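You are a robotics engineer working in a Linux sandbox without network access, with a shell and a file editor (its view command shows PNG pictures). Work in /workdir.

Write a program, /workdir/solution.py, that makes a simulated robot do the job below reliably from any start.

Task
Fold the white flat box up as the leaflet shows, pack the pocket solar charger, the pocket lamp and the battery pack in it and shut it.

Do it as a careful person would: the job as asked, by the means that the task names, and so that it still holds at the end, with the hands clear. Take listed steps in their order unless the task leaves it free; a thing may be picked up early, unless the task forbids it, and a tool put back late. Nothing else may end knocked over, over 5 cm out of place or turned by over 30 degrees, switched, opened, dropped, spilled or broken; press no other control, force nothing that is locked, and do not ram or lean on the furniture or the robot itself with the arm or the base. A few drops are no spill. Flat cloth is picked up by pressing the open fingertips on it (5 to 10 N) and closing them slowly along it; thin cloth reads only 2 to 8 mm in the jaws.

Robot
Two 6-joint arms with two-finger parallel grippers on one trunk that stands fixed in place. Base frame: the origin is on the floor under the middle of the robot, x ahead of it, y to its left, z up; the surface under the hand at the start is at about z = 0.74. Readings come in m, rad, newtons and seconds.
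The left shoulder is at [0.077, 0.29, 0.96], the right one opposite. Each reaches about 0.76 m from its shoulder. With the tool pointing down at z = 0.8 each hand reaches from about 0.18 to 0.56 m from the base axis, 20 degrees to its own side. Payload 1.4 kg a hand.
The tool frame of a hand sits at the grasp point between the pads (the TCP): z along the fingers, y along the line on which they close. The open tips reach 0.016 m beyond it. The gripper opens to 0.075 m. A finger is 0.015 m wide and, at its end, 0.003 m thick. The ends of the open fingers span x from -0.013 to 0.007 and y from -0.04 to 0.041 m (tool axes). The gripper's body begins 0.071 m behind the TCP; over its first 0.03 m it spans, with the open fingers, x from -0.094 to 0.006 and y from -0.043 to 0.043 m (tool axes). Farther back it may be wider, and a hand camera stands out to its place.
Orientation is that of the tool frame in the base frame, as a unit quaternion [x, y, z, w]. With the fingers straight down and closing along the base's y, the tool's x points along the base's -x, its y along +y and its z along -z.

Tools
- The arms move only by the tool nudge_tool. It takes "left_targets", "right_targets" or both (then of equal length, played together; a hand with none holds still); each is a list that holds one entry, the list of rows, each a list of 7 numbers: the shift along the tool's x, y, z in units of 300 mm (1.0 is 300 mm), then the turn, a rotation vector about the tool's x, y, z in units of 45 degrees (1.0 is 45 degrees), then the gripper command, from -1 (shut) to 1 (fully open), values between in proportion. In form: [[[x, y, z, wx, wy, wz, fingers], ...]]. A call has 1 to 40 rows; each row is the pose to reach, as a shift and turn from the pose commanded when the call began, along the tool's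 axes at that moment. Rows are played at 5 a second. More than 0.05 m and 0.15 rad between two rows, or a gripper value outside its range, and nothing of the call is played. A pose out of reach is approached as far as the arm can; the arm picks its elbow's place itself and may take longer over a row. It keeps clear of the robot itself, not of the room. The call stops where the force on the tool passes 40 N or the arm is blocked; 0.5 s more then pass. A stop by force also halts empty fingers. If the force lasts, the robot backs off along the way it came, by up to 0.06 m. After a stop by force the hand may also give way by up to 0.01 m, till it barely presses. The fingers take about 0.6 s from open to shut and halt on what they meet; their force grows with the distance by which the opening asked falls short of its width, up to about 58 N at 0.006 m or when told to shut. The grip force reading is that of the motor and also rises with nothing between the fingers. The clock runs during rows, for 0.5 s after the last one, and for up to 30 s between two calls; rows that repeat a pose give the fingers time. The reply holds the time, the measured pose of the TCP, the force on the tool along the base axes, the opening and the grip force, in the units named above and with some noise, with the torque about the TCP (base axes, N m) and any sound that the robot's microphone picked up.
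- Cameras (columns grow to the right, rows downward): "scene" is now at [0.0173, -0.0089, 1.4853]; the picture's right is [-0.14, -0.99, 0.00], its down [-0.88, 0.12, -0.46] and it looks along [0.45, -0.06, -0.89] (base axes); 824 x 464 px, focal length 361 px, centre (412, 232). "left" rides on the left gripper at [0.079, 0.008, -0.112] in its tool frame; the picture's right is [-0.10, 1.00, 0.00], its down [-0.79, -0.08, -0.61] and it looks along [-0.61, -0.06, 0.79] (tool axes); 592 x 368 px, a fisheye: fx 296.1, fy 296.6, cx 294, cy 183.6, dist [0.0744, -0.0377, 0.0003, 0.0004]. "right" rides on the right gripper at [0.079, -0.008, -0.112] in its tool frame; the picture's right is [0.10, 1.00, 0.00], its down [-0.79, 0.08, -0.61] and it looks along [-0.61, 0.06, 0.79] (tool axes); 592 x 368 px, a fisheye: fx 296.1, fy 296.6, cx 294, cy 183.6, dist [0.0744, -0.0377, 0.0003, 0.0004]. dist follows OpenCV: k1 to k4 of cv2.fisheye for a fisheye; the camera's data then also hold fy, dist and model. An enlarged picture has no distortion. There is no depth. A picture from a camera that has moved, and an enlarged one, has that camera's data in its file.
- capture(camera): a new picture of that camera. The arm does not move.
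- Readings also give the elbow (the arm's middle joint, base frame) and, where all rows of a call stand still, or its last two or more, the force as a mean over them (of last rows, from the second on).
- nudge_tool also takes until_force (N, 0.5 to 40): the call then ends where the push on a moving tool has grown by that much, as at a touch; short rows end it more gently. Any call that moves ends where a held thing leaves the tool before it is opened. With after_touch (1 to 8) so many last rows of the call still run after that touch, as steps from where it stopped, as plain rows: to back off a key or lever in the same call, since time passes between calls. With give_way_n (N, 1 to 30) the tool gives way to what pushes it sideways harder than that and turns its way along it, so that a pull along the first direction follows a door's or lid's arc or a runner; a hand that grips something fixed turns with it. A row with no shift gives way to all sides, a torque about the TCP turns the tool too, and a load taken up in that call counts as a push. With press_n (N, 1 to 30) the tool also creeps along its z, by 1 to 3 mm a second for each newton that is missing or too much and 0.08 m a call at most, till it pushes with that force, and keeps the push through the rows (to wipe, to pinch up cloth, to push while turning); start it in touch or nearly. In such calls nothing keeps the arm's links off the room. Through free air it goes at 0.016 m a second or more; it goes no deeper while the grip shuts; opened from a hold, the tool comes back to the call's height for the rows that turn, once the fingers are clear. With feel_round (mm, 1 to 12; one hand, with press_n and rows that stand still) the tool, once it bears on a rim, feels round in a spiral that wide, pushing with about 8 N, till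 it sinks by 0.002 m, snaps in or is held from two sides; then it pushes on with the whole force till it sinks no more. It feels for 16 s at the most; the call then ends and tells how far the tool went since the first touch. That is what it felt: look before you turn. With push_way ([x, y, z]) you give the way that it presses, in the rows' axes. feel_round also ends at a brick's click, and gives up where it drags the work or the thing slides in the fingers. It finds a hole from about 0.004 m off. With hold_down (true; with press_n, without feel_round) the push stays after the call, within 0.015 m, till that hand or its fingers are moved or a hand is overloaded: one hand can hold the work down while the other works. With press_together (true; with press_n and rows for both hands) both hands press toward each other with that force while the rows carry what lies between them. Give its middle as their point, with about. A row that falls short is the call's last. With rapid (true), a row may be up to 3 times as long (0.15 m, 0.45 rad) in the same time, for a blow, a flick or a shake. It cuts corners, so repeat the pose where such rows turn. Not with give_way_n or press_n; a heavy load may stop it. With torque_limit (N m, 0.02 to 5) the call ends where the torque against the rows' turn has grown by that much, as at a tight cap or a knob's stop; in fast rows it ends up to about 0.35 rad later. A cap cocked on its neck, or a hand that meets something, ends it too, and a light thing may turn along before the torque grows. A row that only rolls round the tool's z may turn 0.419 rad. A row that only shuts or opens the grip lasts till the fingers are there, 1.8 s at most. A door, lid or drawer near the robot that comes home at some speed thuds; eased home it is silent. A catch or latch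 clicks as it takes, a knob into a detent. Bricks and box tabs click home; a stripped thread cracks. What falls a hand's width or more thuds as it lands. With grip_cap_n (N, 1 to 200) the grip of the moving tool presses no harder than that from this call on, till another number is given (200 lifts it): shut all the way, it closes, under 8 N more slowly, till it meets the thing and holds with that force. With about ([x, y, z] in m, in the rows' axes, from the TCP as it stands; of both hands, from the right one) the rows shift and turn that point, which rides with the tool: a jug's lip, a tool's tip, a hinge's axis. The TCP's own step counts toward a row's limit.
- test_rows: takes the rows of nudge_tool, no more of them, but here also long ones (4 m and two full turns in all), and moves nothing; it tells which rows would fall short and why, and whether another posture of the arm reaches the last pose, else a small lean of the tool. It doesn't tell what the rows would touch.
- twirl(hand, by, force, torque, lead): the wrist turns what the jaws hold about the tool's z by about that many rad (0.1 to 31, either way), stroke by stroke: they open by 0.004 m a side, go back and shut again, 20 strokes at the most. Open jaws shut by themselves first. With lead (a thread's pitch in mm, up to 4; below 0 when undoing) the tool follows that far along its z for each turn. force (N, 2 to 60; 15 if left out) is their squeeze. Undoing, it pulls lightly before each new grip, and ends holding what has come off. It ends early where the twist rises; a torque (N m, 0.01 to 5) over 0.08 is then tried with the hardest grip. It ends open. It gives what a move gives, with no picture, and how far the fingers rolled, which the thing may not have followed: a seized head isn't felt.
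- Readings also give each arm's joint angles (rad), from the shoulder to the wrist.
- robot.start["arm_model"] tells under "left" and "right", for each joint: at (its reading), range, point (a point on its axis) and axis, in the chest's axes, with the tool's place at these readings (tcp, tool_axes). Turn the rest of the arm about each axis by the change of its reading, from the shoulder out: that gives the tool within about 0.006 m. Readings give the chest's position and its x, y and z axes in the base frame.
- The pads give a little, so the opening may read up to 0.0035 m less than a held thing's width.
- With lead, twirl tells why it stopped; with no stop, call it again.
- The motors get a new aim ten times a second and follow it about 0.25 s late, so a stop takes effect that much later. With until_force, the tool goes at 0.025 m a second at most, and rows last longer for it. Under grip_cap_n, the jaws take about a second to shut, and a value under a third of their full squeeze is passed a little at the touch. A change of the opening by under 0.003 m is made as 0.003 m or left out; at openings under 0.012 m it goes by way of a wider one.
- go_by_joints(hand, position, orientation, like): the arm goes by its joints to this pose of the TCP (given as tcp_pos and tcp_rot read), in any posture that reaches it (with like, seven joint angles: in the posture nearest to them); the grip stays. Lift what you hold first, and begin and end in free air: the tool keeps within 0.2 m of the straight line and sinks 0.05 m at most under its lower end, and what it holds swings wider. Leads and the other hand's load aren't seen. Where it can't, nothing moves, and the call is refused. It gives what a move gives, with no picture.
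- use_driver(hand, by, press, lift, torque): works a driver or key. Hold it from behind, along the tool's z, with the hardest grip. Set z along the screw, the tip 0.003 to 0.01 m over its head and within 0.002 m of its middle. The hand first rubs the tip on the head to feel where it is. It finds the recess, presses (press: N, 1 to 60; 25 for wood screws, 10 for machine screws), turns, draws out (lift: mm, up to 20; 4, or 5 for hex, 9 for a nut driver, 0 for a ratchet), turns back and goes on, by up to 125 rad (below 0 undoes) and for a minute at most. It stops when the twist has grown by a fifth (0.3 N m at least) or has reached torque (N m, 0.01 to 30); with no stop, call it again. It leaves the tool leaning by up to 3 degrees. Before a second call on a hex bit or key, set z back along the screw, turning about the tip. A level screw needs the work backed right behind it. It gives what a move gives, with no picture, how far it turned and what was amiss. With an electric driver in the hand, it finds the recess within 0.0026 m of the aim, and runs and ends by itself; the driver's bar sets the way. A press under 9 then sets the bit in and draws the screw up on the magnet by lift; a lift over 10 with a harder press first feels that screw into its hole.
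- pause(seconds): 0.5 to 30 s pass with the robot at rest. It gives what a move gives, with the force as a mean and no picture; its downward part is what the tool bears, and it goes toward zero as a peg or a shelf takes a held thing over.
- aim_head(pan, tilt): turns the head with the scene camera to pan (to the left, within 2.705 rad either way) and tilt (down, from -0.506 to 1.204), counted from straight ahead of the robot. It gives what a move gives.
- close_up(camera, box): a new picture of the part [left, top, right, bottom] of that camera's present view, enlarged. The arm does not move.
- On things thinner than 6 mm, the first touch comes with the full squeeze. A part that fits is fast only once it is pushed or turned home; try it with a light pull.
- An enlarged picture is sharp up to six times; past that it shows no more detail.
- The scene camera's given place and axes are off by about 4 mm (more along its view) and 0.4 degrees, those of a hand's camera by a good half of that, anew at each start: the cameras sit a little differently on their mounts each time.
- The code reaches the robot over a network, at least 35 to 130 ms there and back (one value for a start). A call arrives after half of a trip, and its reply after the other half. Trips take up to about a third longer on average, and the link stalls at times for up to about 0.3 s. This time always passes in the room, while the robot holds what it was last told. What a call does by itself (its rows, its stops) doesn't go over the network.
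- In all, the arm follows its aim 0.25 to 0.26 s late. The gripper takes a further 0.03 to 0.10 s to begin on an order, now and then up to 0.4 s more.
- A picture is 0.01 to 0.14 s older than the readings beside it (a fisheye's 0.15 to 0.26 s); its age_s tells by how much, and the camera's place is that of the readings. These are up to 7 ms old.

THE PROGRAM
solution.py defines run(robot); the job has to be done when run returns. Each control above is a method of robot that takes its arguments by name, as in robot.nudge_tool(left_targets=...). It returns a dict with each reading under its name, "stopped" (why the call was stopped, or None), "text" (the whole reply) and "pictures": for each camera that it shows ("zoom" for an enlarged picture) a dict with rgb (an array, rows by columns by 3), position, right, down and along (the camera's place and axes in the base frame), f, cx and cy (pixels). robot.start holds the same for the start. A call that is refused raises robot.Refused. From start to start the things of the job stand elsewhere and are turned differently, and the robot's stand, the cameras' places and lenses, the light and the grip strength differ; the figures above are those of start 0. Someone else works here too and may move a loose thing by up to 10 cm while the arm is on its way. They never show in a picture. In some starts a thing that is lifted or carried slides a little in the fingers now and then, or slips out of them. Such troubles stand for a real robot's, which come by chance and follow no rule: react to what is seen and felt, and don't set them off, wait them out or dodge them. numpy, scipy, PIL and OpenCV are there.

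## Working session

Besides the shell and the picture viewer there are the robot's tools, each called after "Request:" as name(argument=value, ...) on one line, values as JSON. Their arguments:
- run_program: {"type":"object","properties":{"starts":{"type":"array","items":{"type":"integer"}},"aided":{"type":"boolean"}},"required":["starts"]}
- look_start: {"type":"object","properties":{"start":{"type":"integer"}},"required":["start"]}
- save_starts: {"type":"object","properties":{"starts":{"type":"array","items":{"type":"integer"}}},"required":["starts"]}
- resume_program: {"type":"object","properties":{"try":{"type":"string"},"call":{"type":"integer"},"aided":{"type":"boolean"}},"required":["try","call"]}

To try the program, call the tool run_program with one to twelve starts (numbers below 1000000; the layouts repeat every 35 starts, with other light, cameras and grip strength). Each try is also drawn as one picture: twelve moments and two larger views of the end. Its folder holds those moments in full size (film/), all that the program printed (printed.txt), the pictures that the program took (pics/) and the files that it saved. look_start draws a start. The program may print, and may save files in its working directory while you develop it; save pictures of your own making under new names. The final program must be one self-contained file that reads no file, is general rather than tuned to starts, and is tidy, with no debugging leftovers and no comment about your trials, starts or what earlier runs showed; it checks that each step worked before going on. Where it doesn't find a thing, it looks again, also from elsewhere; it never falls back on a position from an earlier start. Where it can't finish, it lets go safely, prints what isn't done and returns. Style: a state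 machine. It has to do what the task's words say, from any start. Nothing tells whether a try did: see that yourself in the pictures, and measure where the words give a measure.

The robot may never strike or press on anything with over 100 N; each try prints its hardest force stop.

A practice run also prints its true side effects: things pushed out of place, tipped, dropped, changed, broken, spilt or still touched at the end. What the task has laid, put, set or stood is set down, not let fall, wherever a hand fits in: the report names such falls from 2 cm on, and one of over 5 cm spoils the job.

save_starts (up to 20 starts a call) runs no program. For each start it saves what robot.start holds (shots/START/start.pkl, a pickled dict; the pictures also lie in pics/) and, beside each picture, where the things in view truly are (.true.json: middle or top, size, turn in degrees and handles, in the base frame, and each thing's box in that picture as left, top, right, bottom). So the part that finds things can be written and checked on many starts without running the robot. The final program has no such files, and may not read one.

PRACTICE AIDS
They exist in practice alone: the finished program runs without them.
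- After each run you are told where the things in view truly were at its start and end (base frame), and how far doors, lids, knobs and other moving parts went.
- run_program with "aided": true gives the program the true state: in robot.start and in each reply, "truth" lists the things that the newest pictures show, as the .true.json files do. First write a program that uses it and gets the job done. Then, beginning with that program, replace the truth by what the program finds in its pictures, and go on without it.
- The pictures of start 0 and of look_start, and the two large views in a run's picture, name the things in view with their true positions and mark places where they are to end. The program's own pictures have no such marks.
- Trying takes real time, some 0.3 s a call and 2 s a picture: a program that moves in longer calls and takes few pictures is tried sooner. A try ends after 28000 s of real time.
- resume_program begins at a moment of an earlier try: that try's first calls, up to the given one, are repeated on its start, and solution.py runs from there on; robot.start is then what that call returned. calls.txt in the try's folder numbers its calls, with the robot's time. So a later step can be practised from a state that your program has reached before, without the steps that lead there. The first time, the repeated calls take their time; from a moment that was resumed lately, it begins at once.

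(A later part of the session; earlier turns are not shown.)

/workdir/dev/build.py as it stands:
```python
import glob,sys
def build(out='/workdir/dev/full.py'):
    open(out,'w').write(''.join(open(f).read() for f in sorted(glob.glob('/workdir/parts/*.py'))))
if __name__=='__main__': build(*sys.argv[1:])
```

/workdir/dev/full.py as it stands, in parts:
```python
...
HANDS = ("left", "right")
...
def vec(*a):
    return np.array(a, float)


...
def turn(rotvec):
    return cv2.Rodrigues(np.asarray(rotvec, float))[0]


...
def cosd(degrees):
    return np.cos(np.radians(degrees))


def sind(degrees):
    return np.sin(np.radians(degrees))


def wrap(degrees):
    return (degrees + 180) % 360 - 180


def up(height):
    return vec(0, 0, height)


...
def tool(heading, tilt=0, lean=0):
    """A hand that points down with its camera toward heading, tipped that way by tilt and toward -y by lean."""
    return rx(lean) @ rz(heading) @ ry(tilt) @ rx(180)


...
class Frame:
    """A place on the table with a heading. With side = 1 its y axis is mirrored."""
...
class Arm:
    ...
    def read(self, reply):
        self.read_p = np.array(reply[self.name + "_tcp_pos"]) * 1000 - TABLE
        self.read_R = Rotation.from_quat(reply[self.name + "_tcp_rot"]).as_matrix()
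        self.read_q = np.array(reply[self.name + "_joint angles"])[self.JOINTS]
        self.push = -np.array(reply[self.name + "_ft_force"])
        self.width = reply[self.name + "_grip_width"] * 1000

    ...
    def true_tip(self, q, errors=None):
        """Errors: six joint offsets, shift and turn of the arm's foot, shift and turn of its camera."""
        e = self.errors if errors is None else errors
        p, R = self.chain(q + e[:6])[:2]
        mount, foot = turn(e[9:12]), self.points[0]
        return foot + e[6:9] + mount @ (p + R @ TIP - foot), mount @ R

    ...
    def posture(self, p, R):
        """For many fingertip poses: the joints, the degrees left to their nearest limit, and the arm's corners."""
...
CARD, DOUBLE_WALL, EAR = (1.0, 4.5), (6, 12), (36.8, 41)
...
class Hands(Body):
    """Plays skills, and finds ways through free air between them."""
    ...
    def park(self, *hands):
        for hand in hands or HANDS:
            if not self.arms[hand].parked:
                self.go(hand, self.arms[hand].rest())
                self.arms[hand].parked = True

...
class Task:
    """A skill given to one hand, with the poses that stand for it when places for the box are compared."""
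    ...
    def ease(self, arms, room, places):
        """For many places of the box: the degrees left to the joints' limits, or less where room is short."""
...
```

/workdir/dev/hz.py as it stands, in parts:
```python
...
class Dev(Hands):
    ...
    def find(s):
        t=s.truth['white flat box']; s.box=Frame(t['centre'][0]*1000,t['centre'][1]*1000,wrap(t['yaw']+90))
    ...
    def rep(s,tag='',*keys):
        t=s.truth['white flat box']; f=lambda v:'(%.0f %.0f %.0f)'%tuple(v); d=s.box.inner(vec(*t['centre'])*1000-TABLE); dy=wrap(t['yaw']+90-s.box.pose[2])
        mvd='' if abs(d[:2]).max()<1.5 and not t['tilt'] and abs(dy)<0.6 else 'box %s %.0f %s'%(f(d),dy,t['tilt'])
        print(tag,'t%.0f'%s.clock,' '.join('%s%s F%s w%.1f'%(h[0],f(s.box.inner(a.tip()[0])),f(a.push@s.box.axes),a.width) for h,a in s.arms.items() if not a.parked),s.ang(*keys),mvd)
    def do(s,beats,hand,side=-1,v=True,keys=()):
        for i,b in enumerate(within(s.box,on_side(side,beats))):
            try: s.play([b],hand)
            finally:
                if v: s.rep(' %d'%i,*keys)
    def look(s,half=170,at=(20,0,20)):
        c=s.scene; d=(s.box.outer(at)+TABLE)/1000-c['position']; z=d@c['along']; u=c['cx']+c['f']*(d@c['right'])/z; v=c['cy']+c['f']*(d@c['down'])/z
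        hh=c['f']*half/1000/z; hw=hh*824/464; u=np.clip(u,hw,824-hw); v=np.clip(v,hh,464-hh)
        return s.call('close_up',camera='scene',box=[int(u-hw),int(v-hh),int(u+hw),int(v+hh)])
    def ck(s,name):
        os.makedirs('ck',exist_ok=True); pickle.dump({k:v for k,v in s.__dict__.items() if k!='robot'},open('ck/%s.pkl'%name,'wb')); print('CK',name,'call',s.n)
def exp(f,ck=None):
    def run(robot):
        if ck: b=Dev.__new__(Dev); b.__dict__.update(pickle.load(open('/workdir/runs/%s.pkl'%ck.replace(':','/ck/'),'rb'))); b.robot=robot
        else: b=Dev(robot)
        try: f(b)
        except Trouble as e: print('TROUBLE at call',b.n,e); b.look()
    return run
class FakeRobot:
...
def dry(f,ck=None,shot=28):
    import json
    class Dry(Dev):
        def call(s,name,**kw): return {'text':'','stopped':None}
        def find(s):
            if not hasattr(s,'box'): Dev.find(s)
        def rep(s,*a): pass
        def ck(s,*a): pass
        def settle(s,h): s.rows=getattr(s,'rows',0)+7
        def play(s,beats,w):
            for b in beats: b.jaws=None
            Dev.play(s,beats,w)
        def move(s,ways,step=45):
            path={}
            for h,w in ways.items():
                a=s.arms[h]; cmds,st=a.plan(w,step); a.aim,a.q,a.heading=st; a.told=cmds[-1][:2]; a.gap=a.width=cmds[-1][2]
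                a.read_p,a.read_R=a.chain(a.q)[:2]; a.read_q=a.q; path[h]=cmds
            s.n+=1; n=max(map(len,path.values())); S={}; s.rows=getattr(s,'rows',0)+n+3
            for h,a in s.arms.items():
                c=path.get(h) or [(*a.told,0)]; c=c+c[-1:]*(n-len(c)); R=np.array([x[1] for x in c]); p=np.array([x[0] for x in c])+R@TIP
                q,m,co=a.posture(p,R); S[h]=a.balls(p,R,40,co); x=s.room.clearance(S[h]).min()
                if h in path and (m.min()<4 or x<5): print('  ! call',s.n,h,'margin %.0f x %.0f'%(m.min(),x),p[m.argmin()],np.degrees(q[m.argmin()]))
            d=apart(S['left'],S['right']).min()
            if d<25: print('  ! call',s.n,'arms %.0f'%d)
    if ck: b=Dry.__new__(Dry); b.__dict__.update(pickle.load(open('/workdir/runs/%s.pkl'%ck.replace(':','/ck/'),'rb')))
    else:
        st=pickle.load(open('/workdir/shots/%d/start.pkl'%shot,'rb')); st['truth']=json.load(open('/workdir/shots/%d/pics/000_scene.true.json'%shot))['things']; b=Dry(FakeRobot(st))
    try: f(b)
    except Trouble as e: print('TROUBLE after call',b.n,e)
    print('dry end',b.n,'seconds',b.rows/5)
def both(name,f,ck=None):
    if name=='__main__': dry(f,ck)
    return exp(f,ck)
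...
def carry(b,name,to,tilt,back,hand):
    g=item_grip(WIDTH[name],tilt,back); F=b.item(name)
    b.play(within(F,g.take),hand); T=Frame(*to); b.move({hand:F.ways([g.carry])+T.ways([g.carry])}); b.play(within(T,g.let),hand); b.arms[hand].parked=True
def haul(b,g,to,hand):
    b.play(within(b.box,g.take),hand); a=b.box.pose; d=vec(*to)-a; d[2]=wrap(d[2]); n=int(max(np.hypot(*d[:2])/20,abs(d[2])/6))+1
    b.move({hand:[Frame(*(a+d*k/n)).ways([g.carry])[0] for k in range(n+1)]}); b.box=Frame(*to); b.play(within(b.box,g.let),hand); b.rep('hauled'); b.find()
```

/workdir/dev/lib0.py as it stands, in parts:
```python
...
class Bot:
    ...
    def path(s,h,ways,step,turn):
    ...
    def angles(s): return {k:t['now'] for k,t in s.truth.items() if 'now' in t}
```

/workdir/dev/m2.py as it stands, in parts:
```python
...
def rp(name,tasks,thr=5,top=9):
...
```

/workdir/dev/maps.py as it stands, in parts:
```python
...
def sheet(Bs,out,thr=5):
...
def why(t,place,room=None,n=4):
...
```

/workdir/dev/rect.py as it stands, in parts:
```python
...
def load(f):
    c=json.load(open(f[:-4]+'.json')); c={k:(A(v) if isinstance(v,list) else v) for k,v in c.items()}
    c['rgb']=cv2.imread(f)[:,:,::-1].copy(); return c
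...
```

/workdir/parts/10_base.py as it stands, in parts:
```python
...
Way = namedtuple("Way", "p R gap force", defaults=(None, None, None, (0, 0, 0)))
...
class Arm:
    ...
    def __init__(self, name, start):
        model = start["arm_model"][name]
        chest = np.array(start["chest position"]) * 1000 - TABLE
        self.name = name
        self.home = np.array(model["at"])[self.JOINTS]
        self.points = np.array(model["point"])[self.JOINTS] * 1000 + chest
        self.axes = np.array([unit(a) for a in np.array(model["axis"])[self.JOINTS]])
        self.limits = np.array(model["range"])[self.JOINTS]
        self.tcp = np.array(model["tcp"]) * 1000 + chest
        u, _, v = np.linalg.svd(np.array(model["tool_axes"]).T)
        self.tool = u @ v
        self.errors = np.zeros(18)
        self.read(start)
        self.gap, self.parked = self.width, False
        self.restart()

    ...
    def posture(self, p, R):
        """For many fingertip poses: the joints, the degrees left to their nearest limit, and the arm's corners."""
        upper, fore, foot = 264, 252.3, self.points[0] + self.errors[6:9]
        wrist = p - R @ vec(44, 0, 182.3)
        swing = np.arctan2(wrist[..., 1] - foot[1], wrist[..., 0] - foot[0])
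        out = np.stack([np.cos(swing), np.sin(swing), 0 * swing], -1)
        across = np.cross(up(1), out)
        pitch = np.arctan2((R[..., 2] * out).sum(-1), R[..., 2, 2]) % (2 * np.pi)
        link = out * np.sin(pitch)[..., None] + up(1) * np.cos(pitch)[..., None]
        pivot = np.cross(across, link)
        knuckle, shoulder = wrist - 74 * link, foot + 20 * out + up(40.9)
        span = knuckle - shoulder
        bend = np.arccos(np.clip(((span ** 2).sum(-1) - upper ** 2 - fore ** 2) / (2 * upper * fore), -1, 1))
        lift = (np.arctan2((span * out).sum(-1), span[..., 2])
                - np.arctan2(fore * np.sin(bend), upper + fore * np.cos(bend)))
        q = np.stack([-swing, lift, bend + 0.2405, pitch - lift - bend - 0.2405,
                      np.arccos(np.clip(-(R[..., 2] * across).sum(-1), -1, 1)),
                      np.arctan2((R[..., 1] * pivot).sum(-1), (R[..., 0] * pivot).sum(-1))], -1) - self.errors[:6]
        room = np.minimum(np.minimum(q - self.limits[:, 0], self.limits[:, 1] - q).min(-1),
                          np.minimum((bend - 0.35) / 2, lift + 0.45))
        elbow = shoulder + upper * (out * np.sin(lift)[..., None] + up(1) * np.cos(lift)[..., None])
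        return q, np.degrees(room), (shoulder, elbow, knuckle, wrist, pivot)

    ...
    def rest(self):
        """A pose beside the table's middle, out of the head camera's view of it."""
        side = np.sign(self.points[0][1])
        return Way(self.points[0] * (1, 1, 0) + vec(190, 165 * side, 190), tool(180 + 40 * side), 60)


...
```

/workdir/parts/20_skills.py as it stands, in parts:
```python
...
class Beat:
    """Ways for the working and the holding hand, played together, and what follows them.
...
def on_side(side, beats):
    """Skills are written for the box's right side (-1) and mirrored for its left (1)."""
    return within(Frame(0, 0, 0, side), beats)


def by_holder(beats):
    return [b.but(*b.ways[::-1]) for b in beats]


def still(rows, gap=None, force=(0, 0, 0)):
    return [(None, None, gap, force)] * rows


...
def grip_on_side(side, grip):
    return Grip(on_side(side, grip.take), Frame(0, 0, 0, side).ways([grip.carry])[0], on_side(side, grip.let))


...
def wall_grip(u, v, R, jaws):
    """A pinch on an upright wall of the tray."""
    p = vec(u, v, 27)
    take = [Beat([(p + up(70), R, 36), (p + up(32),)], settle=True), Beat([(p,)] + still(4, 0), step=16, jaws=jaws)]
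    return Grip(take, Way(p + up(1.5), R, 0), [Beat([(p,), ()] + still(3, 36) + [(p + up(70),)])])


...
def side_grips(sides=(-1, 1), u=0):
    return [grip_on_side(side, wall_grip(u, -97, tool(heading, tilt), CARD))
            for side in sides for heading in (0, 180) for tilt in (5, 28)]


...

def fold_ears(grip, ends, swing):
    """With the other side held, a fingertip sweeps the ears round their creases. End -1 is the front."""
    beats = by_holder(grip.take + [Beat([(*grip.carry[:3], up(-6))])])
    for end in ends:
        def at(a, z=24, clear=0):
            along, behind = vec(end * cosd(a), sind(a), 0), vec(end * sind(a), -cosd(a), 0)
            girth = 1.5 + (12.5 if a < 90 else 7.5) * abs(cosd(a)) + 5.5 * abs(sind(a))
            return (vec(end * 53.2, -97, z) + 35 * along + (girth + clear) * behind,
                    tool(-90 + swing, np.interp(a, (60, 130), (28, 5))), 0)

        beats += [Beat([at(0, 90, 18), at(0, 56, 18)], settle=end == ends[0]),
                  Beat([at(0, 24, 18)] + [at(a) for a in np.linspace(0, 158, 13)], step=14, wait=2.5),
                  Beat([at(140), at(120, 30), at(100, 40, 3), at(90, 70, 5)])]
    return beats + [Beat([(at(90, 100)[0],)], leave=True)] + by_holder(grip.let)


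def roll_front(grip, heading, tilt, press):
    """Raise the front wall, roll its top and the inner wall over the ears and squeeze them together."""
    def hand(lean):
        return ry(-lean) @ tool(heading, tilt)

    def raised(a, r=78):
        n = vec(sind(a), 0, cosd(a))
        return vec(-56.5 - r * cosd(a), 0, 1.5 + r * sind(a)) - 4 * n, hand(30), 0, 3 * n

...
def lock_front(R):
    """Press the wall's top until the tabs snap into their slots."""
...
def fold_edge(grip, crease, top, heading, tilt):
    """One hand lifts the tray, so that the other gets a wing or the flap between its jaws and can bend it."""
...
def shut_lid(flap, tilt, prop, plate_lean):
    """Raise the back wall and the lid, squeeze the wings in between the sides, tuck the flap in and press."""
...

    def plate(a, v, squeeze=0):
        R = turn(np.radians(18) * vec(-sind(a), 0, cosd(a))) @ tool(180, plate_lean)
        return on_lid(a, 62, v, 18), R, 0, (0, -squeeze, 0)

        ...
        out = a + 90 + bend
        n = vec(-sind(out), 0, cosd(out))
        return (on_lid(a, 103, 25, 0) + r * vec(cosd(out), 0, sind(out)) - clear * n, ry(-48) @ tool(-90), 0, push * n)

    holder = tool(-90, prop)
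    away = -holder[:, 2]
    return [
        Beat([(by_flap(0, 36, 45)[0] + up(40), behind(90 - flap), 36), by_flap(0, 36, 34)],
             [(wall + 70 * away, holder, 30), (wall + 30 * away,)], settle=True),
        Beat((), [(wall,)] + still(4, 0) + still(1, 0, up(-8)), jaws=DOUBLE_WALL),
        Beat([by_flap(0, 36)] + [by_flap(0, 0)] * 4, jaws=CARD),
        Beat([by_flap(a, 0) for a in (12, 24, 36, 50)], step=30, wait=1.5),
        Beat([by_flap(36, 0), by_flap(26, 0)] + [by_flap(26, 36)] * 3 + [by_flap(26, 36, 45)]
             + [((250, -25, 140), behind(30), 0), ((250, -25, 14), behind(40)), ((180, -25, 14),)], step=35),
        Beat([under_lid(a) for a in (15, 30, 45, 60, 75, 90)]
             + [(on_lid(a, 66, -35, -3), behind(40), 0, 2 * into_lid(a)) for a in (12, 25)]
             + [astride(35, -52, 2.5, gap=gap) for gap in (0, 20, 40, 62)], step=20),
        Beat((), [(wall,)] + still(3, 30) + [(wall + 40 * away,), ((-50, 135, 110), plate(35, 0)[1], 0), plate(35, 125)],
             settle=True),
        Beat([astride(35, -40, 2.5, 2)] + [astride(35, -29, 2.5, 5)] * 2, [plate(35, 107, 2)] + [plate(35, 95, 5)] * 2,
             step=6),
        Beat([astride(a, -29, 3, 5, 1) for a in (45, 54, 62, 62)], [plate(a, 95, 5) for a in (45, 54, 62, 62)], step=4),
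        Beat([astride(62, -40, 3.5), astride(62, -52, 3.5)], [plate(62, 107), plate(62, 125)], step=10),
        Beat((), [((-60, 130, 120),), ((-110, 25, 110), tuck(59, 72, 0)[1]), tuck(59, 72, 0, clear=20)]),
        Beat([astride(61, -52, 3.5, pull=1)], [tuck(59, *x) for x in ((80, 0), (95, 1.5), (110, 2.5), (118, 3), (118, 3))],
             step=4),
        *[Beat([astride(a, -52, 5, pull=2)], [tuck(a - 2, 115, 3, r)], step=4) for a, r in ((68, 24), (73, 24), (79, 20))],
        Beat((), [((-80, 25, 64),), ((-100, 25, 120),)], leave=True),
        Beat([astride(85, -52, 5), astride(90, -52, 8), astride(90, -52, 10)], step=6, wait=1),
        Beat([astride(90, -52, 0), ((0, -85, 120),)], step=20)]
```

```bash
cd /workdir; python3 - <<'E'
s=open('parts/20_skills.py').read()
s=s.replace('''    def plate(a, v, squeeze=0):
        R = turn(np.radians(18) * vec(-sind(a), 0, cosd(a))) @ tool(180, plate_lean)''','''    def plate(a, v, squeeze=0):
        R = turn(np.radians(np.interp(v, (95, 118), (18, 2))) * vec(-sind(a), 0, cosd(a))) @ tool(180, plate_lean)''')
s=s.replace('''[(wall + 40 * away,), ((-50, 135, 110), plate(35, 0)[1], 0), plate(35, 125)],''','''[(wall + 40 * away,), ((-50, 122, 105), plate(35, 118)[1], 0), plate(35, 118)],''')
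s=s.replace("[plate(62, 107), plate(62, 125)], step=10)","[plate(62, 107), plate(62, 118)], step=10)").replace("[((-60, 130, 120),), ((-110","[((-55, 120, 110),), ((-110")
s=s.replace("[(wall + 70 * away, holder, 30), (wall + 30 * away,)]","[(wall + up(65), tool(-90, prop + 10), 30), (wall + 30 * away, holder)]")
open('parts/20_skills.py','w').write(s)
E
python3 dev/build.py; cd dev;  python3 - <<'E'
import sys; sys.path.insert(0,'/workdir/dev')
from m2 import *
rp('shut',{(h,t,pr,pl):Task(shut_lid(80,t,pr,pl),h) for h in ('right',) for t in (0,12,25) for pr in (-13,0,13) for pl in (10,22,35)},3)
sheet(B,'/workdir/pics/a.png',3)
for v,pl in (((10,-13,22),(368,10,-76)),((12,0,22),(400,0,-70)),((25,13,22),(440,-40,-70)),((25,13,22),(440,-40,-50))):
    print(v,pl); why(Task(shut_lid(80,*v),'right'),pl,n=5)
E
```

```text
== shut 3.0s variants 27 cells 197
   ('right', 25, 13, 35) 197 + 197 best 9 (380, -100, -70) x [360 480] y [-140  160] yaw [-90 -50]
(10, -13, 22) (368, 10, -76)
    5 joint left [-53.  83.  59.] [23. 66. 45. 80. 82. 37.]
    6 room right [-10. -81.  53.] [ -0.   0. -10.]
    9 joint left [-53.  76.  30.] [24. 66. 52. 73. 82. 37.]
    13 arms [-10. -81.  53.] [-41.  25.  56.]
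    14 joint left [-53.  76.  95.] [26. 50. 63. 69. 88. 40.]
(12, 0, 22) (400, 0, -70)
    6 arms [141.   0. 128.] [-53.  76.  30.]
    10 joint left [-4. 95. 68.] [ 26.  58.  55.  57.  67. -29.]
    11 joint left [  6. 118.  87.] [ 28.  54.  56.  53.  75. -38.]
    11 joint left [  6. 107.  87.] [ 28.  55.  56.  54.  74. -31.]
    11 joint left [ 6. 95. 87.] [ 28.  54.  57.  54.  72. -23.]
(25, 13, 22) (440, -40, -70)
    -10 joint left [  6. 118.  87.] [ 30.  77.  14.  73.  76. -36.]
    -10 joint left [  6. 107.  87.] [ 30.  77.  14.  74.  74. -29.]
    -10 joint left [ 6. 95. 87.] [ 30.  77.  14.  74.  72. -21.]
    -10 joint left [-4. 95. 68.] [ 28.  79.  14.  76.  67. -27.]
    -10 joint left [ -7. 107.  60.] [ 28.  80.  14.  74.  71. -34.]
(25, 13, 22) (440, -40, -50)
    -10 joint right [250. -25. 140.] [  4.  74.  14.  93. 128.  38.]
    -10 joint right [250. -25.  14.] [  6.  89.  14.  87. 135.  41.]
    -2 joint right [180. -25.  14.] [  1.  81.  30.  74. 136.  34.]
    5 joint right [164. -25.  25.] [ -0.  73.  43.  67. 136.  32.]
    7 joint right [154. -25.  52.] [ -1.  68.  48.  67. 136.  31.]
```

```bash
cd /workdir; cat >> dev/hz.py <<'E'
def choose(b,tasks,at=None):
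    P=(b.box.pose if at is None else vec(*at))[None]
    e={k:Task(*t).ease(b.arms,b.room,P)[0] for k,t in tasks.items()}; k=max(e,key=e.get); print('choose',k,'%.0f'%e[k]); return tasks[k]
def move_to(b,grips,to):
    a=b.box.pose; d=vec(*to)-a; d[2]=wrap(d[2]); P=np.array([a+d*k/6 for k in range(7)])
    e={(i,h):Task(g.take+g.let,h).ease(b.arms,b.room,P).min() for i,g in enumerate(grips) for h in HANDS}; k=max(e,key=e.get); print('grip',k,'%.0f'%e[k])
    haul(b,grips[k[0]],to,k[1]); b.park(); b.look(); b.find()
def step(b,tasks,*keys,v=True):
    beats,h=choose(b,tasks); b.do(beats,h,keys=keys,v=v); b.park(); b.look(); b.rep('end'); b.find()
def ears(side): return {(h,hd,t,sw):(on_side(side,fold_ears(grip_on_side(1,wall_grip(0,-97,tool(hd,t),CARD)),(-1,1),sw)),h) for h in HANDS for hd in (0,180) for t in (5,28) for sw in (-25,0,25)}
def fronts(): return {(s,h,gh,gt,t,ph,pt):(on_side(s,roll_front(wall_grip(20,-97,tool(gh,gt),CARD),-90,t,tool(ph,pt))),h) for s in (-1,1) for h in HANDS for gh in (0,) for gt in (5,28) for t in (-10,10,28) for ph,pt in ((-90,10),(90,10),(-90,t+10))}
def locks(): return {(h,hd,t,l):(lock_front(tool(hd,t,l)),h) for h in HANDS for hd,t in ((180,0),(0,0),(0,20)) for l in (-25,0,25)}
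def wings(side): return {(h,gv,gh,gt,hd,t):(on_side(side,fold_edge(wall_grip(-53,gv,tool(gh,gt),DOUBLE_WALL),Frame(165,-92,0),102,hd,t)),h) for h in HANDS for gv in (-60,) for gh in (90,-90) for gt in (-10,5,28) for hd in (0,180) for t in (5,20,35)}
def flaps(): return {(h,gv,gh,gt,hd,t):(fold_edge(wall_grip(-53,gv,tool(gh,gt),DOUBLE_WALL),Frame(204.6,0,90),140,hd,t),h) for h in HANDS for gv in (-60,60) for gh in (90,-90) for gt in (-10,5,28) for hd in (0,180) for t in (5,20,35)}
E
cat > solution.py <<'E'
import sys; sys.path.insert(0,'/workdir/dev')
from hz import *
def f(b):
    b.find()
    step(b,ears(-1),'rs','rfe','rbe')
    move_to(b,side_grips(),(420,-50,10))
    step(b,ears(1),'ls','lfe','lbe'); b.ck('ears')
run=both(__name__,f,'092_start63:sides')
E
python3 solution.py
```

```text
choose ('right', 180, 5, -25) 9
  ! call 97 arms 17
  ! call 98 arms 20
  ! call 100 arms 19
  ! call 101 arms 22
grip (2, 'right') 20
choose ('left', 180, 5, 25) 10
  ! call 121 arms 21
  ! call 122 arms 23
dry end 126 seconds 115.8
```

Request:
resume_program(try="092_start63", call=90, aided=true)

```text
start 63: the program ran to its end; ended at 328 s after 53 calls; force stops 1, the hardest at 40 N; side effects: none; picture: runs/093_start63/film.png
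truly, at the start (base frame, m): white flat box middle [0.378, -0.088, 0.741], turned -90.0 degrees; pocket solar charger middle [0.356, 0.105, 0.748], turned 56.0 degrees; white flat box inside top [0.38, -0.088, 0.743], turned -90.0 degrees; pocket lamp middle [0.453, 0.107, 0.749], turned -126.0 degrees; battery pack middle [0.548, 0.113, 0.749], turned -26.0 degrees; white flat box front wall middle [0.299, -0.088, 0.741], turned to -0.0 degrees (shut 90.0, open 0.0); white flat box wall top middle [0.273, -0.088, 0.741], turned to -0.0 degrees (shut 90.0, open 0.0); white flat box inner wall middle [0.248, -0.088, 0.741], turned to -0.0 degrees (shut 90.0, open 0.0); white flat box right front ear middle [0.297, -0.207, 0.741], turned to -0.0 degrees (shut 90.0, open 0.0); white flat box right side middle [0.378, -0.207, 0.741], turned to 0.0 degrees (shut 90.0, open 0.0); white flat box left front ear middle [0.297, 0.031, 0.741], turned to -0.0 degrees (shut 90.0, open 0.0); white flat box back wall middle [0.458, -0.088, 0.741], turned to -0.0 degrees (shut 90.0, open 0.0); white flat box left side middle [0.378, 0.031, 0.741], turned to 0.0 degrees (shut 90.0, open 0.0); white flat box right back ear middle [0.457, -0.207, 0.741], turned to 0.0 degrees (shut 90.0, open 0.0); white flat box left back ear middle [0.457, 0.031, 0.741], turned to 0.0 degrees (shut 90.0, open 0.0); white flat box lid middle [0.532, -0.088, 0.741], turned to -0.0 degrees (shut 90.0, open 0.0)
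truly, at the end (base frame, m): white flat box middle [0.423, -0.067, 0.742], turned -80.0 degrees; pocket solar charger middle [0.319, 0.172, 0.748], turned 90.0 degrees; white flat box inside top [0.425, -0.066, 0.743], turned -80.0 degrees; pocket lamp middle [0.408, 0.175, 0.749], turned -90.0 degrees; battery pack middle [0.538, 0.126, 0.749], turned -47.0 degrees; white flat box right front ear middle [0.36, -0.18, 0.764], turned to 0.2 degrees (shut 90.0, open 0.0); red plug middle [0.277, -0.782, 0.746], turned 0.0 degrees; white flat box right side middle [0.441, -0.165, 0.764], turned to 80.4 degrees (shut 90.0, open 0.0); box leaflet middle [0.644, -0.478, 0.873], turned -90.0 degrees; white flat box inner wall middle [0.295, -0.09, 0.743], turned to 1.2 degrees (shut 90.0, open 0.0); green plug middle [0.307, -0.847, 0.746], turned 0.0 degrees; white flat box wall top middle [0.32, -0.085, 0.742], turned to 0.8 degrees (shut 90.0, open 0.0); white flat box front wall middle [0.345, -0.081, 0.742], turned to 0.6 degrees (shut 90.0, open 0.0)
truly, parts that move: white flat box front wall turns from 90 (shut) to 0 (open) degrees: -0 at the start, -1.6 to 1.1 on the way, 0.6 at the end; white flat box wall top turns from 90 (shut) to 0 (open) degrees: -0 at the start, -0 to 0.9 on the way, 0.8 at the end; white flat box inner wall turns from 90 (shut) to 0 (open) degrees: -0 at the start, -0 to 1.3 on the way, 1.2 at the end; white flat box right front ear turns from 90 (shut) to 0 (open) degrees: -0 at the start, -9 to 1 on the way, 0.2 at the end; white flat box right side turns from 90 (shut) to 0 (open) degrees: 0 at the start, 0 to 138.8 on the way, 80.4 at the end; white flat box left front ear turns from 90 (shut) to 0 (open) degrees: -0 at the start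, -14.8 to 1 on the way, 0.8 at the end; white flat box back wall turns from 90 (shut) to 0 (open) degrees: -0 at the start, -1.5 to 1.3 on the way, -0.8 at the end; white flat box left side turns from 90 (shut) to 0 (open) degrees: 0 at the start, 0 to 141.5 on the way, 81.7 at the end
choose ('right', 180, 5, -25) 9
 0 t205 l(-1 96 57) F(-1 1 1) w35.6 rs 80 rfe -1 rbe -0 
 1 t207 l(1 96 30) F(1 -0 -1) w2.0 rs 80 rfe -1 rbe -0 box (-1 -2 2) 0 0
 2 t208 l(1 96 29) F(0 2 -6) w2.0 rs 80 rfe -1 rbe -0 box (-1 -2 1) 0 0
 3 t219 l(1 96 29) F(-0 0 -5) w2.0 r(-89 -128 56) F(-1 -0 -0) w0.0 rs 80 rfe -1 rbe -0 box (-1 -2 1) 0 0
 4 t226 l(2 98 30) F(1 -0 -4) w2.0 r(-29 -83 25) F(-1 1 -1) w0.0 rs 129 rfe 1 rbe -1 box (1 0 3) 0 1
 5 t227 l(2 99 30) F(1 -0 -6) w2.0 r(-66 -63 68) F(-2 -1 0) w0.0 rs 81 rfe 0 rbe -1 box (-1 3 3) -1 1
 6 t229 l(3 99 30) F(-1 2 -5) w2.0 r(87 -132 53) F(-1 -0 -1) w0.0 rs 80 rfe 0 rbe -1 box (-1 2 3) -1 1
 7 t236 l(-2 107 29) F(2 -0 -4) w2.0 r(55 -89 29) F(-4 1 -2) w0.0 rs 104 rfe 0 rbe 12 box (-10 11 2) -4 0
 8 t237 l(-2 107 30) F(0 -2 -4) w2.0 r(61 -69 67) F(-0 1 0) w0.0 rs 83 rfe 0 rbe 0 box (-6 12 2) -2 0
 9 t247 l(-3 107 29) F(-0 -1 -5) w2.0 rs 80 rfe 0 rbe 0 box (-5 13 2) -1 0
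 10 t249 l(2 101 101) F(3 -1 1) w36.0 rs 80 rfe 0 rbe 0 box (-2 7 2) 0 0
end t0  iw 1 rs 80 ls 82 lw 1 box (-2 7 2) 0 0
grip (2, 'right') 20
hauled t268 r(1 -101 101) F(-1 0 -0) w35.8 iw 1 rs 80 ls 82 lw 1 box (4 -6 2) -1 0
choose ('left', 180, 5, 25) 10
 0 t283 r(1 -98 59) F(2 0 -0) w35.8 ls 82 lfe -0 lbe -0 
 1 t285 r(2 -97 30) F(-0 0 -0) w1.8 ls 82 lfe -0 lbe -0 
 2 t286 r(3 -98 29) F(0 -0 -6) w1.8 ls 82 lfe -0 lbe -0 
 3 t295 l(-88 129 56) F(-0 -0 0) w0.0 r(3 -98 29) F(1 0 -6) w1.8 ls 81 lfe -0 lbe -0 
 4 t302 l(-31 88 25) F(-0 -1 -0) w0.0 r(3 -98 30) F(0 0 -6) w1.8 ls 124 lfe 1 lbe -1 box (2 -2 2) -1 1
 5 t303 l(-64 63 72) F(-1 3 1) w0.0 r(3 -99 30) F(1 1 -6) w1.8 ls 82 lfe 1 lbe -1 box (-1 -4 2) 0 1
 6 t304 l(92 128 58) F(-0 -0 -0) w0.0 r(3 -99 30) F(1 -1 -5) w1.8 ls 82 lfe 1 lbe -1 box (-1 -4 2) 0 1
 7 t312 l(58 83 36) F(-4 -3 -1) w0.0 r(1 -106 30) F(1 2 -4) w2.0 ls 104 lfe 1 lbe 12 box (-8 -13 2) 4 0
 8 t313 l(69 63 71) F(-3 3 0) w0.0 r(1 -106 30) F(-1 2 -6) w1.8 ls 82 lfe 1 lbe -1 box (-5 -11 2) 2 0
 9 t320 r(1 -106 29) F(-0 1 -5) w1.8 ls 82 lfe 1 lbe -1 box (-4 -12 2) 2 0
 10 t322 r(2 -99 98) F(-0 -1 1) w35.8 ls 82 lfe 1 lbe -1 box (-4 -12 2) 1 0
end t0  iw 1 rs 80 ls 82 rw 1 lw 1 box (-4 -12 2) 1 0
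CK ears call 143
```

```bash
cd /workdir; python3 - <<'E'
s=open('parts/20_skills.py').read()
a=s.index('def fold_ears('); b=s.index('def roll_front(')
s=s[:a]+'''def fold_ears(grip, angles, tilt):
    """With the other side held, take each ear by its faces and turn it round its crease. End -1 is the front."""
    beats = by_holder(grip.take + [Beat([(*grip.carry[:3], up(-5))])])
    for end, start in angles.items():
        def at(a, gap, z=27):
            along = vec(end * cosd(a), sind(a), 0)
            return vec(end * 53.2, -97, z) + 36 * along, tool(90 + end * (90 + a), tilt), gap

        beats += [Beat([at(start, 40, 90), at(start, 40, 58)], settle=True),
                  Beat([at(start, 40)] + still(4, 0), step=16, jaws=CARD),
                  Beat([at(a, 0) for a in np.linspace(start, 152, 14)[1:]], wait=4),
                  Beat([at(a, 0) for a in (136, 120, 105, 90)] + [at(90, 24)] * 3 + [at(90, 24, 90)])]
    return beats + by_holder(grip.let)


'''+s[b:]
open('parts/20_skills.py','w').write(s)
E
python3 dev/build.py; cd dev;  python3 - <<'E'
import sys; sys.path.insert(0,'/workdir/dev')
from m2 import *
for nm,A in (('both',{-1:0,1:0}),('front',{-1:0}),('back',{1:0})):
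  rp(nm,{(h,u,hd,t,tl):Task(fold_ears(grip_on_side(1,wall_grip(u,-97,tool(hd,t),CARD)),A,tl),h) for h in HANDS for u in (-25,25) for hd in (0,180) for t in (5,28) for tl in (-8,5,18)},3,5)
sheet(B,'/workdir/pics/a.png',3)
E
```

```text
== both 4.7s variants 48 cells 920
   ('left', 25, 0, 28, 18) 425 + 425 best 17 (420, -40, -150) x [360 540] y [-200  200] yaw [-170 -100]
   ('right', -25, 180, 28, 18) 425 + 425 best 18 (420, -60, -40) x [360 540] y [-200  200] yaw [-80 -10]
   ('left', 25, 0, 28, 5) 161 + 35 best 6 (420, 0, -140) x [400 520] y [-100  200] yaw [-160 -120]
   ('right', -25, 180, 28, 5) 161 + 35 best 6 (420, -140, -40) x [400 520] y [-200  100] yaw [-60 -20]
== front 6.1s variants 48 cells 2025
   ('left', 25, 0, 28, 18) 993 + 993 best 19 (480, 20, -150) x [300 540] y [-240  220] yaw [-180 -100]
   ('right', -25, 180, 28, 18) 482 + 482 best 17 (420, 60, -30) x [360 560] y [-200  220] yaw [-80 -10]
   ('left', -25, 0, 28, 5) 923 + 331 best 8 (420, 100, -140) x [280 500] y [-200  220] yaw [-180 -100]
   ('left', -25, 0, 5, 18) 612 + 100 best 18 (320, -180, -150) x [260 460] y [-240  140] yaw [-180  170]
   ('right', -25, 180, 28, 5) 213 + 51 best 6 (420, -140, -40) x [400 540] y [-200  140] yaw [-60 -10]
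== back 6.1s variants 48 cells 2045
   ('right', -25, 180, 28, 5) 995 + 995 best 11 (320, -180, -30) x [300 520] y [-280  200] yaw [-90   0]
   ('left', 25, 0, 28, 18) 483 + 483 best 17 (420, -40, -150) x [360 560] y [-220  200] yaw [-170 -100]
   ('right', 25, 180, 28, 18) 927 + 335 best 17 (440, 0, -50) x [280 520] y [-200  220] yaw [-80   0]
   ('right', 25, 180, 5, 18) 601 + 67 best 18 (320, 0, -30) x [260 460] y [-140  220] yaw [-70  10]
   ('left', 25, 0, 28, 5) 213 + 51 best 6 (420, 0, -140) x [400 540] y [-140  200] yaw [-170 -120]
```

View /workdir/pics/a.png

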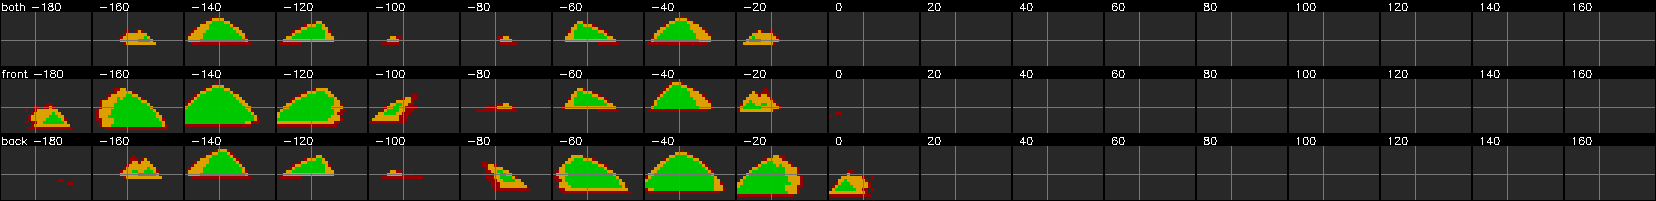

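```bash
cd /workdir; python3 - <<'E'
s=open('dev/hz.py').read()
a=s.index('def ears(side)'); b=s.index('def fronts')
s=s[:a]+"def ears(side): return {(h,u,hd,t,tl):(on_side(side,fold_ears(grip_on_side(1,wall_grip(u,-97,tool(hd,t),CARD)),{-1:0,1:0},tl)),h) for h in HANDS for u in (-25,25) for hd in (0,180) for t in (5,28) for tl in (5,18)}\n"+s[b:]
open('dev/hz.py','w').write(s)
E
cat > solution.py <<'E'
import sys; sys.path.insert(0,'/workdir/dev')
from hz import *
def f(b):
    b.find()
    move_to(b,side_grips(),(410,-50,-35))
    step(b,ears(-1),'rs','rfe','rbe')
    move_to(b,side_grips(),(420,-120,38))
    step(b,ears(1),'ls','lfe','lbe'); b.ck('ears')
run=both(__name__,f,'092_start63:sides')
E
python3 solution.py
```

```text
grip (2, 'right') 20
choose ('right', -25, 180, 28, 18) 15
TROUBLE after call 100 the right hand cannot reach [ 296. -378.  115.]
dry end 100 seconds 30.0
```

Request:
resume_program(try="092_start63", call=90, aided=true)

```text
start 63: the program ran to its end; ended at 230 s after 16 calls; force stops 0; side effects: pk box left side is still touched; picture: runs/094_start63/film.png
truly, at the start (base frame, m): white flat box middle [0.378, -0.088, 0.741], turned -90.0 degrees; pocket solar charger middle [0.356, 0.105, 0.748], turned 56.0 degrees; white flat box inside top [0.38, -0.088, 0.743], turned -90.0 degrees; pocket lamp middle [0.453, 0.107, 0.749], turned -126.0 degrees; battery pack middle [0.548, 0.113, 0.749], turned -26.0 degrees; white flat box front wall middle [0.299, -0.088, 0.741], turned to -0.0 degrees (shut 90.0, open 0.0); white flat box wall top middle [0.273, -0.088, 0.741], turned to -0.0 degrees (shut 90.0, open 0.0); white flat box inner wall middle [0.248, -0.088, 0.741], turned to -0.0 degrees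 (shut 90.0, open 0.0); white flat box right front ear middle [0.297, -0.207, 0.741], turned to -0.0 degrees (shut 90.0, open 0.0); white flat box right side middle [0.378, -0.207, 0.741], turned to 0.0 degrees (shut 90.0, open 0.0); white flat box left front ear middle [0.297, 0.031, 0.741], turned to -0.0 degrees (shut 90.0, open 0.0); white flat box back wall middle [0.458, -0.088, 0.741], turned to -0.0 degrees (shut 90.0, open 0.0); white flat box left side middle [0.378, 0.031, 0.741], turned to 0.0 degrees (shut 90.0, open 0.0); white flat box right back ear middle [0.457, -0.207, 0.741], turned to 0.0 degrees (shut 90.0, open 0.0); white flat box left back ear middle [0.457, 0.031, 0.741], turned to 0.0 degrees (shut 90.0, open 0.0); white flat box lid middle [0.532, -0.088, 0.741], turned to -0.0 degrees (shut 90.0, open 0.0)
truly, at the end (base frame, m): white flat box middle [0.41, -0.054, 0.742], turned -125.0 degrees; pocket solar charger middle [0.319, 0.172, 0.748], turned 90.0 degrees; white flat box inside top [0.411, -0.055, 0.743], turned -125.0 degrees; pocket lamp middle [0.408, 0.175, 0.749], turned -90.0 degrees; battery pack middle [0.548, 0.113, 0.749], turned -26.0 degrees; white flat box left side middle [0.465, 0.026, 0.764], turned to 89.7 degrees (shut 90.0, open 0.0); white flat box left front ear middle [0.398, 0.072, 0.764], turned to -0.1 degrees (shut 90.0, open 0.0); white flat box left back ear middle [0.53, -0.019, 0.764], turned to -0.3 degrees (shut 90.0, open 0.0); white flat box front wall middle [0.345, -0.008, 0.742], turned to 0.2 degrees (shut 90.0, open 0.0); white flat box wall top middle [0.324, 0.006, 0.742], turned to 0.0 degrees (shut 90.0, open 0.0); white flat box inner wall middle [0.303, 0.021, 0.742], turned to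 -0.0 degrees (shut 90.0, open 0.0); white flat box back wall middle [0.475, -0.099, 0.741], turned to 0.1 degrees (shut 90.0, open 0.0); white flat box left lid wing middle [0.6, -0.054, 0.742], turned to 0.3 degrees (shut 90.0, open 0.0); white flat box right side middle [0.353, -0.136, 0.764], turned to 80.3 degrees (shut 90.0, open 0.0); white flat box right front ear middle [0.286, -0.09, 0.764], turned to -0.7 degrees (shut 90.0, open 0.0); white flat box lid middle [0.536, -0.141, 0.742], turned to -0.0 degrees (shut 90.0, open 0.0)
truly, parts that move: white flat box front wall turns from 90 (shut) to 0 (open) degrees: -0 at the start, -0 to 0.2 on the way, 0.2 at the end; white flat box wall top turns from 90 (shut) to 0 (open) degrees: -0 at the start, -0 to -0 on the way, 0 at the end; white flat box inner wall turns from 90 (shut) to 0 (open) degrees: -0 at the start, -0 to -0 on the way, -0 at the end; white flat box right front ear turns from 90 (shut) to 0 (open) degrees: -0 at the start, -0.7 to -0 on the way, -0.7 at the end; white flat box right side turns from 90 (shut) to 0 (open) degrees: 0 at the start, 0 to 90 on the way, 80.3 at the end; white flat box left front ear turns from 90 (shut) to 0 (open) degrees: -0 at the start, -0.1 to -0 on the way, -0.1 at the end; white flat box back wall turns from 90 (shut) to 0 (open) degrees: -0 at the start, -0 to 0.4 on the way, 0.1 at the end; white flat box left side turns from 90 (shut) to 0 (open) degrees: 0 at the start, 0 to 89.7 on the way, 89.7 at the end
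grip (2, 'right') 20
hauled t212 r(-0 -100 97) F(0 0 -0) w36.0 rs 80 ls 82 box (3 -0 1) 0 0
choose ('right', -25, 180, 28, 18) 14
 0 t226 l(-26 96 57) F(-1 0 1) w35.6 rs 80 rfe -1 rbe -0 
 1 t229 l(-24 97 31) F(0 0 -2) w2.0 rs 80 rfe -1 rbe -0 box (-0 -3 2) 0 0
 2 t229 l(-25 96 30) F(-2 -0 -3) w2.0 rs 80 rfe -1 rbe -0 box (-0 -3 2) 0 0
 3 t229 l(-25 96 30) F(-2 -0 -3) w2.0 rs 80 rfe -1 rbe -0 box (-0 -3 2) 0 0
TROUBLE at call 105 the right hand cannot reach [ 297. -377.  115.]
```

```bash
cd /workdir; cat > /tmp/d.py <<'E'
import sys; sys.path.insert(0,'/workdir/dev')
import hz
from hz import *
old=Hands.route
def route(s,h,g,over=110):
    w=old(s,h,g,over); a=s.arms[h]
    if s.n>98:
        print(np.degrees(a.q))
        for x in w: q,m,_=a.posture(x.p,x.R); print(x.p,np.degrees(q),m.round())
    return w
Hands.route=route
exec(open('/workdir/solution.py').read())
E
python3 /tmp/d.py | tail -30
```

```text
grip (2, 'right') 20
choose ('right', -25, 180, 28, 18) 15
[-41.6   5.7 105.6  68.6  89.3  -1.3]
[ 250.  -464.9  190. ] [ 41.3   5.3 105.7  68.6  89.1   1.6] 19.0
[ 265.6 -149.2  186.2] [-36.3   5.6 106.2  67.8  87.6  -8.3] 20.0
[ 280.3 -167.5  181.4] [-30.6   6.2 106.7  67.   86.5 -15.1] 21.0
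[ 293.9 -187.2  176.3] [-25.    6.8 107.1  66.2  85.3 -21.8] 22.0
[ 306.2 -208.4  171.2] [-19.4   7.4 107.6  65.4  84.2 -28.6] 23.0
[ 317.  -231.2  165.9] [-13.7   8.  108.   64.6  83.1 -35.3] 23.0
[ 326.1 -255.5  160.5] [ -8.1   8.6 108.5  63.8  81.9 -42. ] 24.0
[ 333.3 -281.4  155. ] [ -2.5   9.2 108.9  63.   80.8 -48.8] 25.0
[ 338.1 -308.8  149.4] [  3.2   9.8 109.4  62.2  79.7 -55.5] 26.0
[ 340.3 -337.5  143.8] [  8.8  10.4 109.8  61.3  78.5 -62.3] 27.0
[ 339.5 -367.2  138.3] [ 14.4  11.  110.3  60.5  77.4 -69. ] 27.0
[ 335.5 -397.8  132.7] [ 20.1  11.7 110.7  59.7  76.3 -75.7] 28.0
[ 327.8 -428.7  127.3] [ 25.7  12.3 111.1  58.9  75.1 -82.5] 29.0
[ 316.4 -459.5  122. ] [ 31.3  12.9 111.6  58.1  74.  -89.2] 29.0
[ 301.  -489.7  116.8] [ 37.   13.6 112.   57.3  72.9 -96. ] 22.0
[281.3 -78.3 110. ] [-42.9  14.7 112.4  56.5 106.7 103. ] 15.0
[281.3 -78.3  90. ] [-42.9  16.6 114.9  52.  106.7 103. ] 15.0
TROUBLE after call 100 the right hand cannot reach [ 296. -378.  115.]
dry end 100 seconds 30.0
```

```bash
cd /workdir/dev; python3 - <<'E'
import sys; sys.path.insert(0,'/workdir/dev')
from maps import *
for h,a in ARMS.items():
    print(h,a.axes.round(2).tolist(),np.degrees(a.limits).round().tolist())
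    for q in ([20,30,100,10,60,40],[-30,50,80,-20,120,-70]):
        p,R=a.true_tip(np.radians(q)); print(q,np.degrees(a.posture(p,R)[0]))
E
```

```text
left [[0.0, 0.0, -1.0], [0.3, 0.95, 0.0], [0.3, 0.95, 0.0], [0.3, 0.95, 0.0], [0.95, -0.3, 0.01], [-0.0, 0.01, 1.0]] [[-148.0, 173.0], [-88.0, 118.0], [2.0, 175.0], [-88.0, 88.0], [2.0, 178.0], [-118.0, 118.0]]
[20, 30, 100, 10, 60, 40] [ 20.  30. 100.  10.  60.  40.]
[-30, 50, 80, -20, 120, -70] [-30.  50.  80. -20. 120. -70.]
right [[0.0, 0.0, 1.0], [-0.52, 0.85, 0.0], [-0.52, 0.85, 0.0], [-0.52, 0.85, 0.0], [-0.85, -0.52, -0.0], [-0.0, 0.01, -1.0]] [[-148.0, 173.0], [-88.0, 118.0], [2.0, 175.0], [-88.0, 88.0], [2.0, 178.0], [-118.0, 118.0]]
[20, 30, 100, 10, 60, 40] [-20.  30. 100.  10. 120. -40.]
[-30, 50, 80, -20, 120, -70] [ 30.  50.  80. -20.  60.  70.]
```

```bash
cd /workdir; python3 - <<'E'
s=open('parts/10_base.py').read()
s=s.replace('''        q = np.stack([-swing, lift, bend + 0.2405, pitch - lift - bend - 0.2405,
                      np.arccos(np.clip(-(R[..., 2] * across).sum(-1), -1, 1)),
                      np.arctan2((R[..., 1] * pivot).sum(-1), (R[..., 0] * pivot).sum(-1))], -1) - self.errors[:6]''','''        yaw = np.arccos(np.clip(-self.side * (R[..., 2] * across).sum(-1), -1, 1))
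        roll = self.side * np.arctan2((R[..., 1] * pivot).sum(-1), (R[..., 0] * pivot).sum(-1))
        q = np.stack([-self.side * swing, lift, bend + 0.2405, pitch - lift - bend - 0.2405, yaw, roll], -1)
        q = q - self.errors[:6]''')
s=s.replace("        self.name = name\n","        self.name, self.side = name, 1 if name == \"left\" else -1\n")
s=s.replace('''        side = np.sign(self.points[0][1])
        return Way(self.points[0] * (1, 1, 0) + vec(190, 165 * side, 190), tool(180 + 40 * side), 60)''','''        return Way(self.points[0] * (1, 1, 0) + vec(190, 165 * self.side, 190), tool(180 + 40 * self.side), 60)''')
open('parts/10_base.py','w').write(s)
E
python3 dev/build.py; cd dev;python3 - <<'E'
import sys; sys.path.insert(0,'/workdir/dev')
from maps import *
for h,a in ARMS.items():
    for q in ([20,30,100,10,60,40],):
        p,R=a.true_tip(np.radians(q)); print(q,np.degrees(a.posture(p,R)[0]))
E
cd ..; python3 solution.py
```

```text
[20, 30, 100, 10, 60, 40] [ 20.  30. 100.  10.  60.  40.]
[20, 30, 100, 10, 60, 40] [ 20.  30. 100.  10.  60.  40.]Traceback (most recent call last):
  File "/workdir/solution.py", line 9, in <module>
    run=both(__name__,f,'092_start63:sides')
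  File "/workdir/dev/hz.py", line 90, in both
    if name=='__main__': dry(f,ck)
                         ~~~^^^^^^
  File "/workdir/dev/hz.py", line 86, in dry
    try: f(b)
         ~^^^
  File "/workdir/solution.py", line 5, in f
    move_to(b,side_grips(),(410,-50,-35))
    ~~~~~~~^^^^^^^^^^^^^^^^^^^^^^^^^^^^^^
  File "/workdir/dev/hz.py", line 104, in move_to
    e={(i,h):Task(g.take+g.let,h).ease(b.arms,b.room,P).min() for i,g in enumerate(grips) for h in HANDS}; k=max(e,key=e.get); print('grip',k,'%.0f'%e[k])
             ~~~~~~~~~~~~~~~~~~~~~~~~~^^^^^^^^^^^^^^^^^
  File "/workdir/dev/full.py", line 752, in ease
    ease[alive] = np.minimum(ease[alive], test())
                                          ~~~~^^
  File "/workdir/dev/full.py", line 747, in <lambda>
    tests = [lambda k=k: stance(*k)[4] for start in range(4) for k in everyone[start::4]]
                         ~~~~~~^^^^
  File "/workdir/dev/full.py", line 740, in stance
    return (arm, p, R, way.gap, *arm.posture(p, R)[1:])
                                 ~~~~~~~~~~~^^^^^^
  File "/workdir/dev/full.py", line 242, in posture
    yaw = np.arccos(np.clip(-self.side * (R[..., 2] * across).sum(-1), -1, 1))
                             ^^^^^^^^^
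AttributeError: 'Arm' object has no attribute 'side'
```

```bash
cd /workdir; python3 - <<'E'
s=open('dev/hz.py').read()
s=s.replace("def exp(f,ck=None):","def unpack(cls,ck):\n    b=cls.__new__(cls); b.__dict__.update(pickle.load(open('/workdir/runs/%s.pkl'%ck.replace(':','/ck/'),'rb')))\n    for h,a in b.arms.items(): a.side=1 if h=='left' else -1\n    return b\ndef exp(f,ck=None):")
s=s.replace("b=Dev.__new__(Dev); b.__dict__.update(pickle.load(open('/workdir/runs/%s.pkl'%ck.replace(':','/ck/'),'rb'))); b.robot=robot","b=unpack(Dev,ck); b.robot=robot")
s=s.replace("b=Dry.__new__(Dry); b.__dict__.update(pickle.load(open('/workdir/runs/%s.pkl'%ck.replace(':','/ck/'),'rb')))","b=unpack(Dry,ck)")
open('dev/hz.py','w').write(s)
E
python3 solution.py
```

```text
grip (2, 'right') 20
choose ('right', -25, 180, 28, 18) 15
grip (3, 'right') 20
choose ('left', -25, 180, 28, 18) 18
dry end 134 seconds 146.2
```

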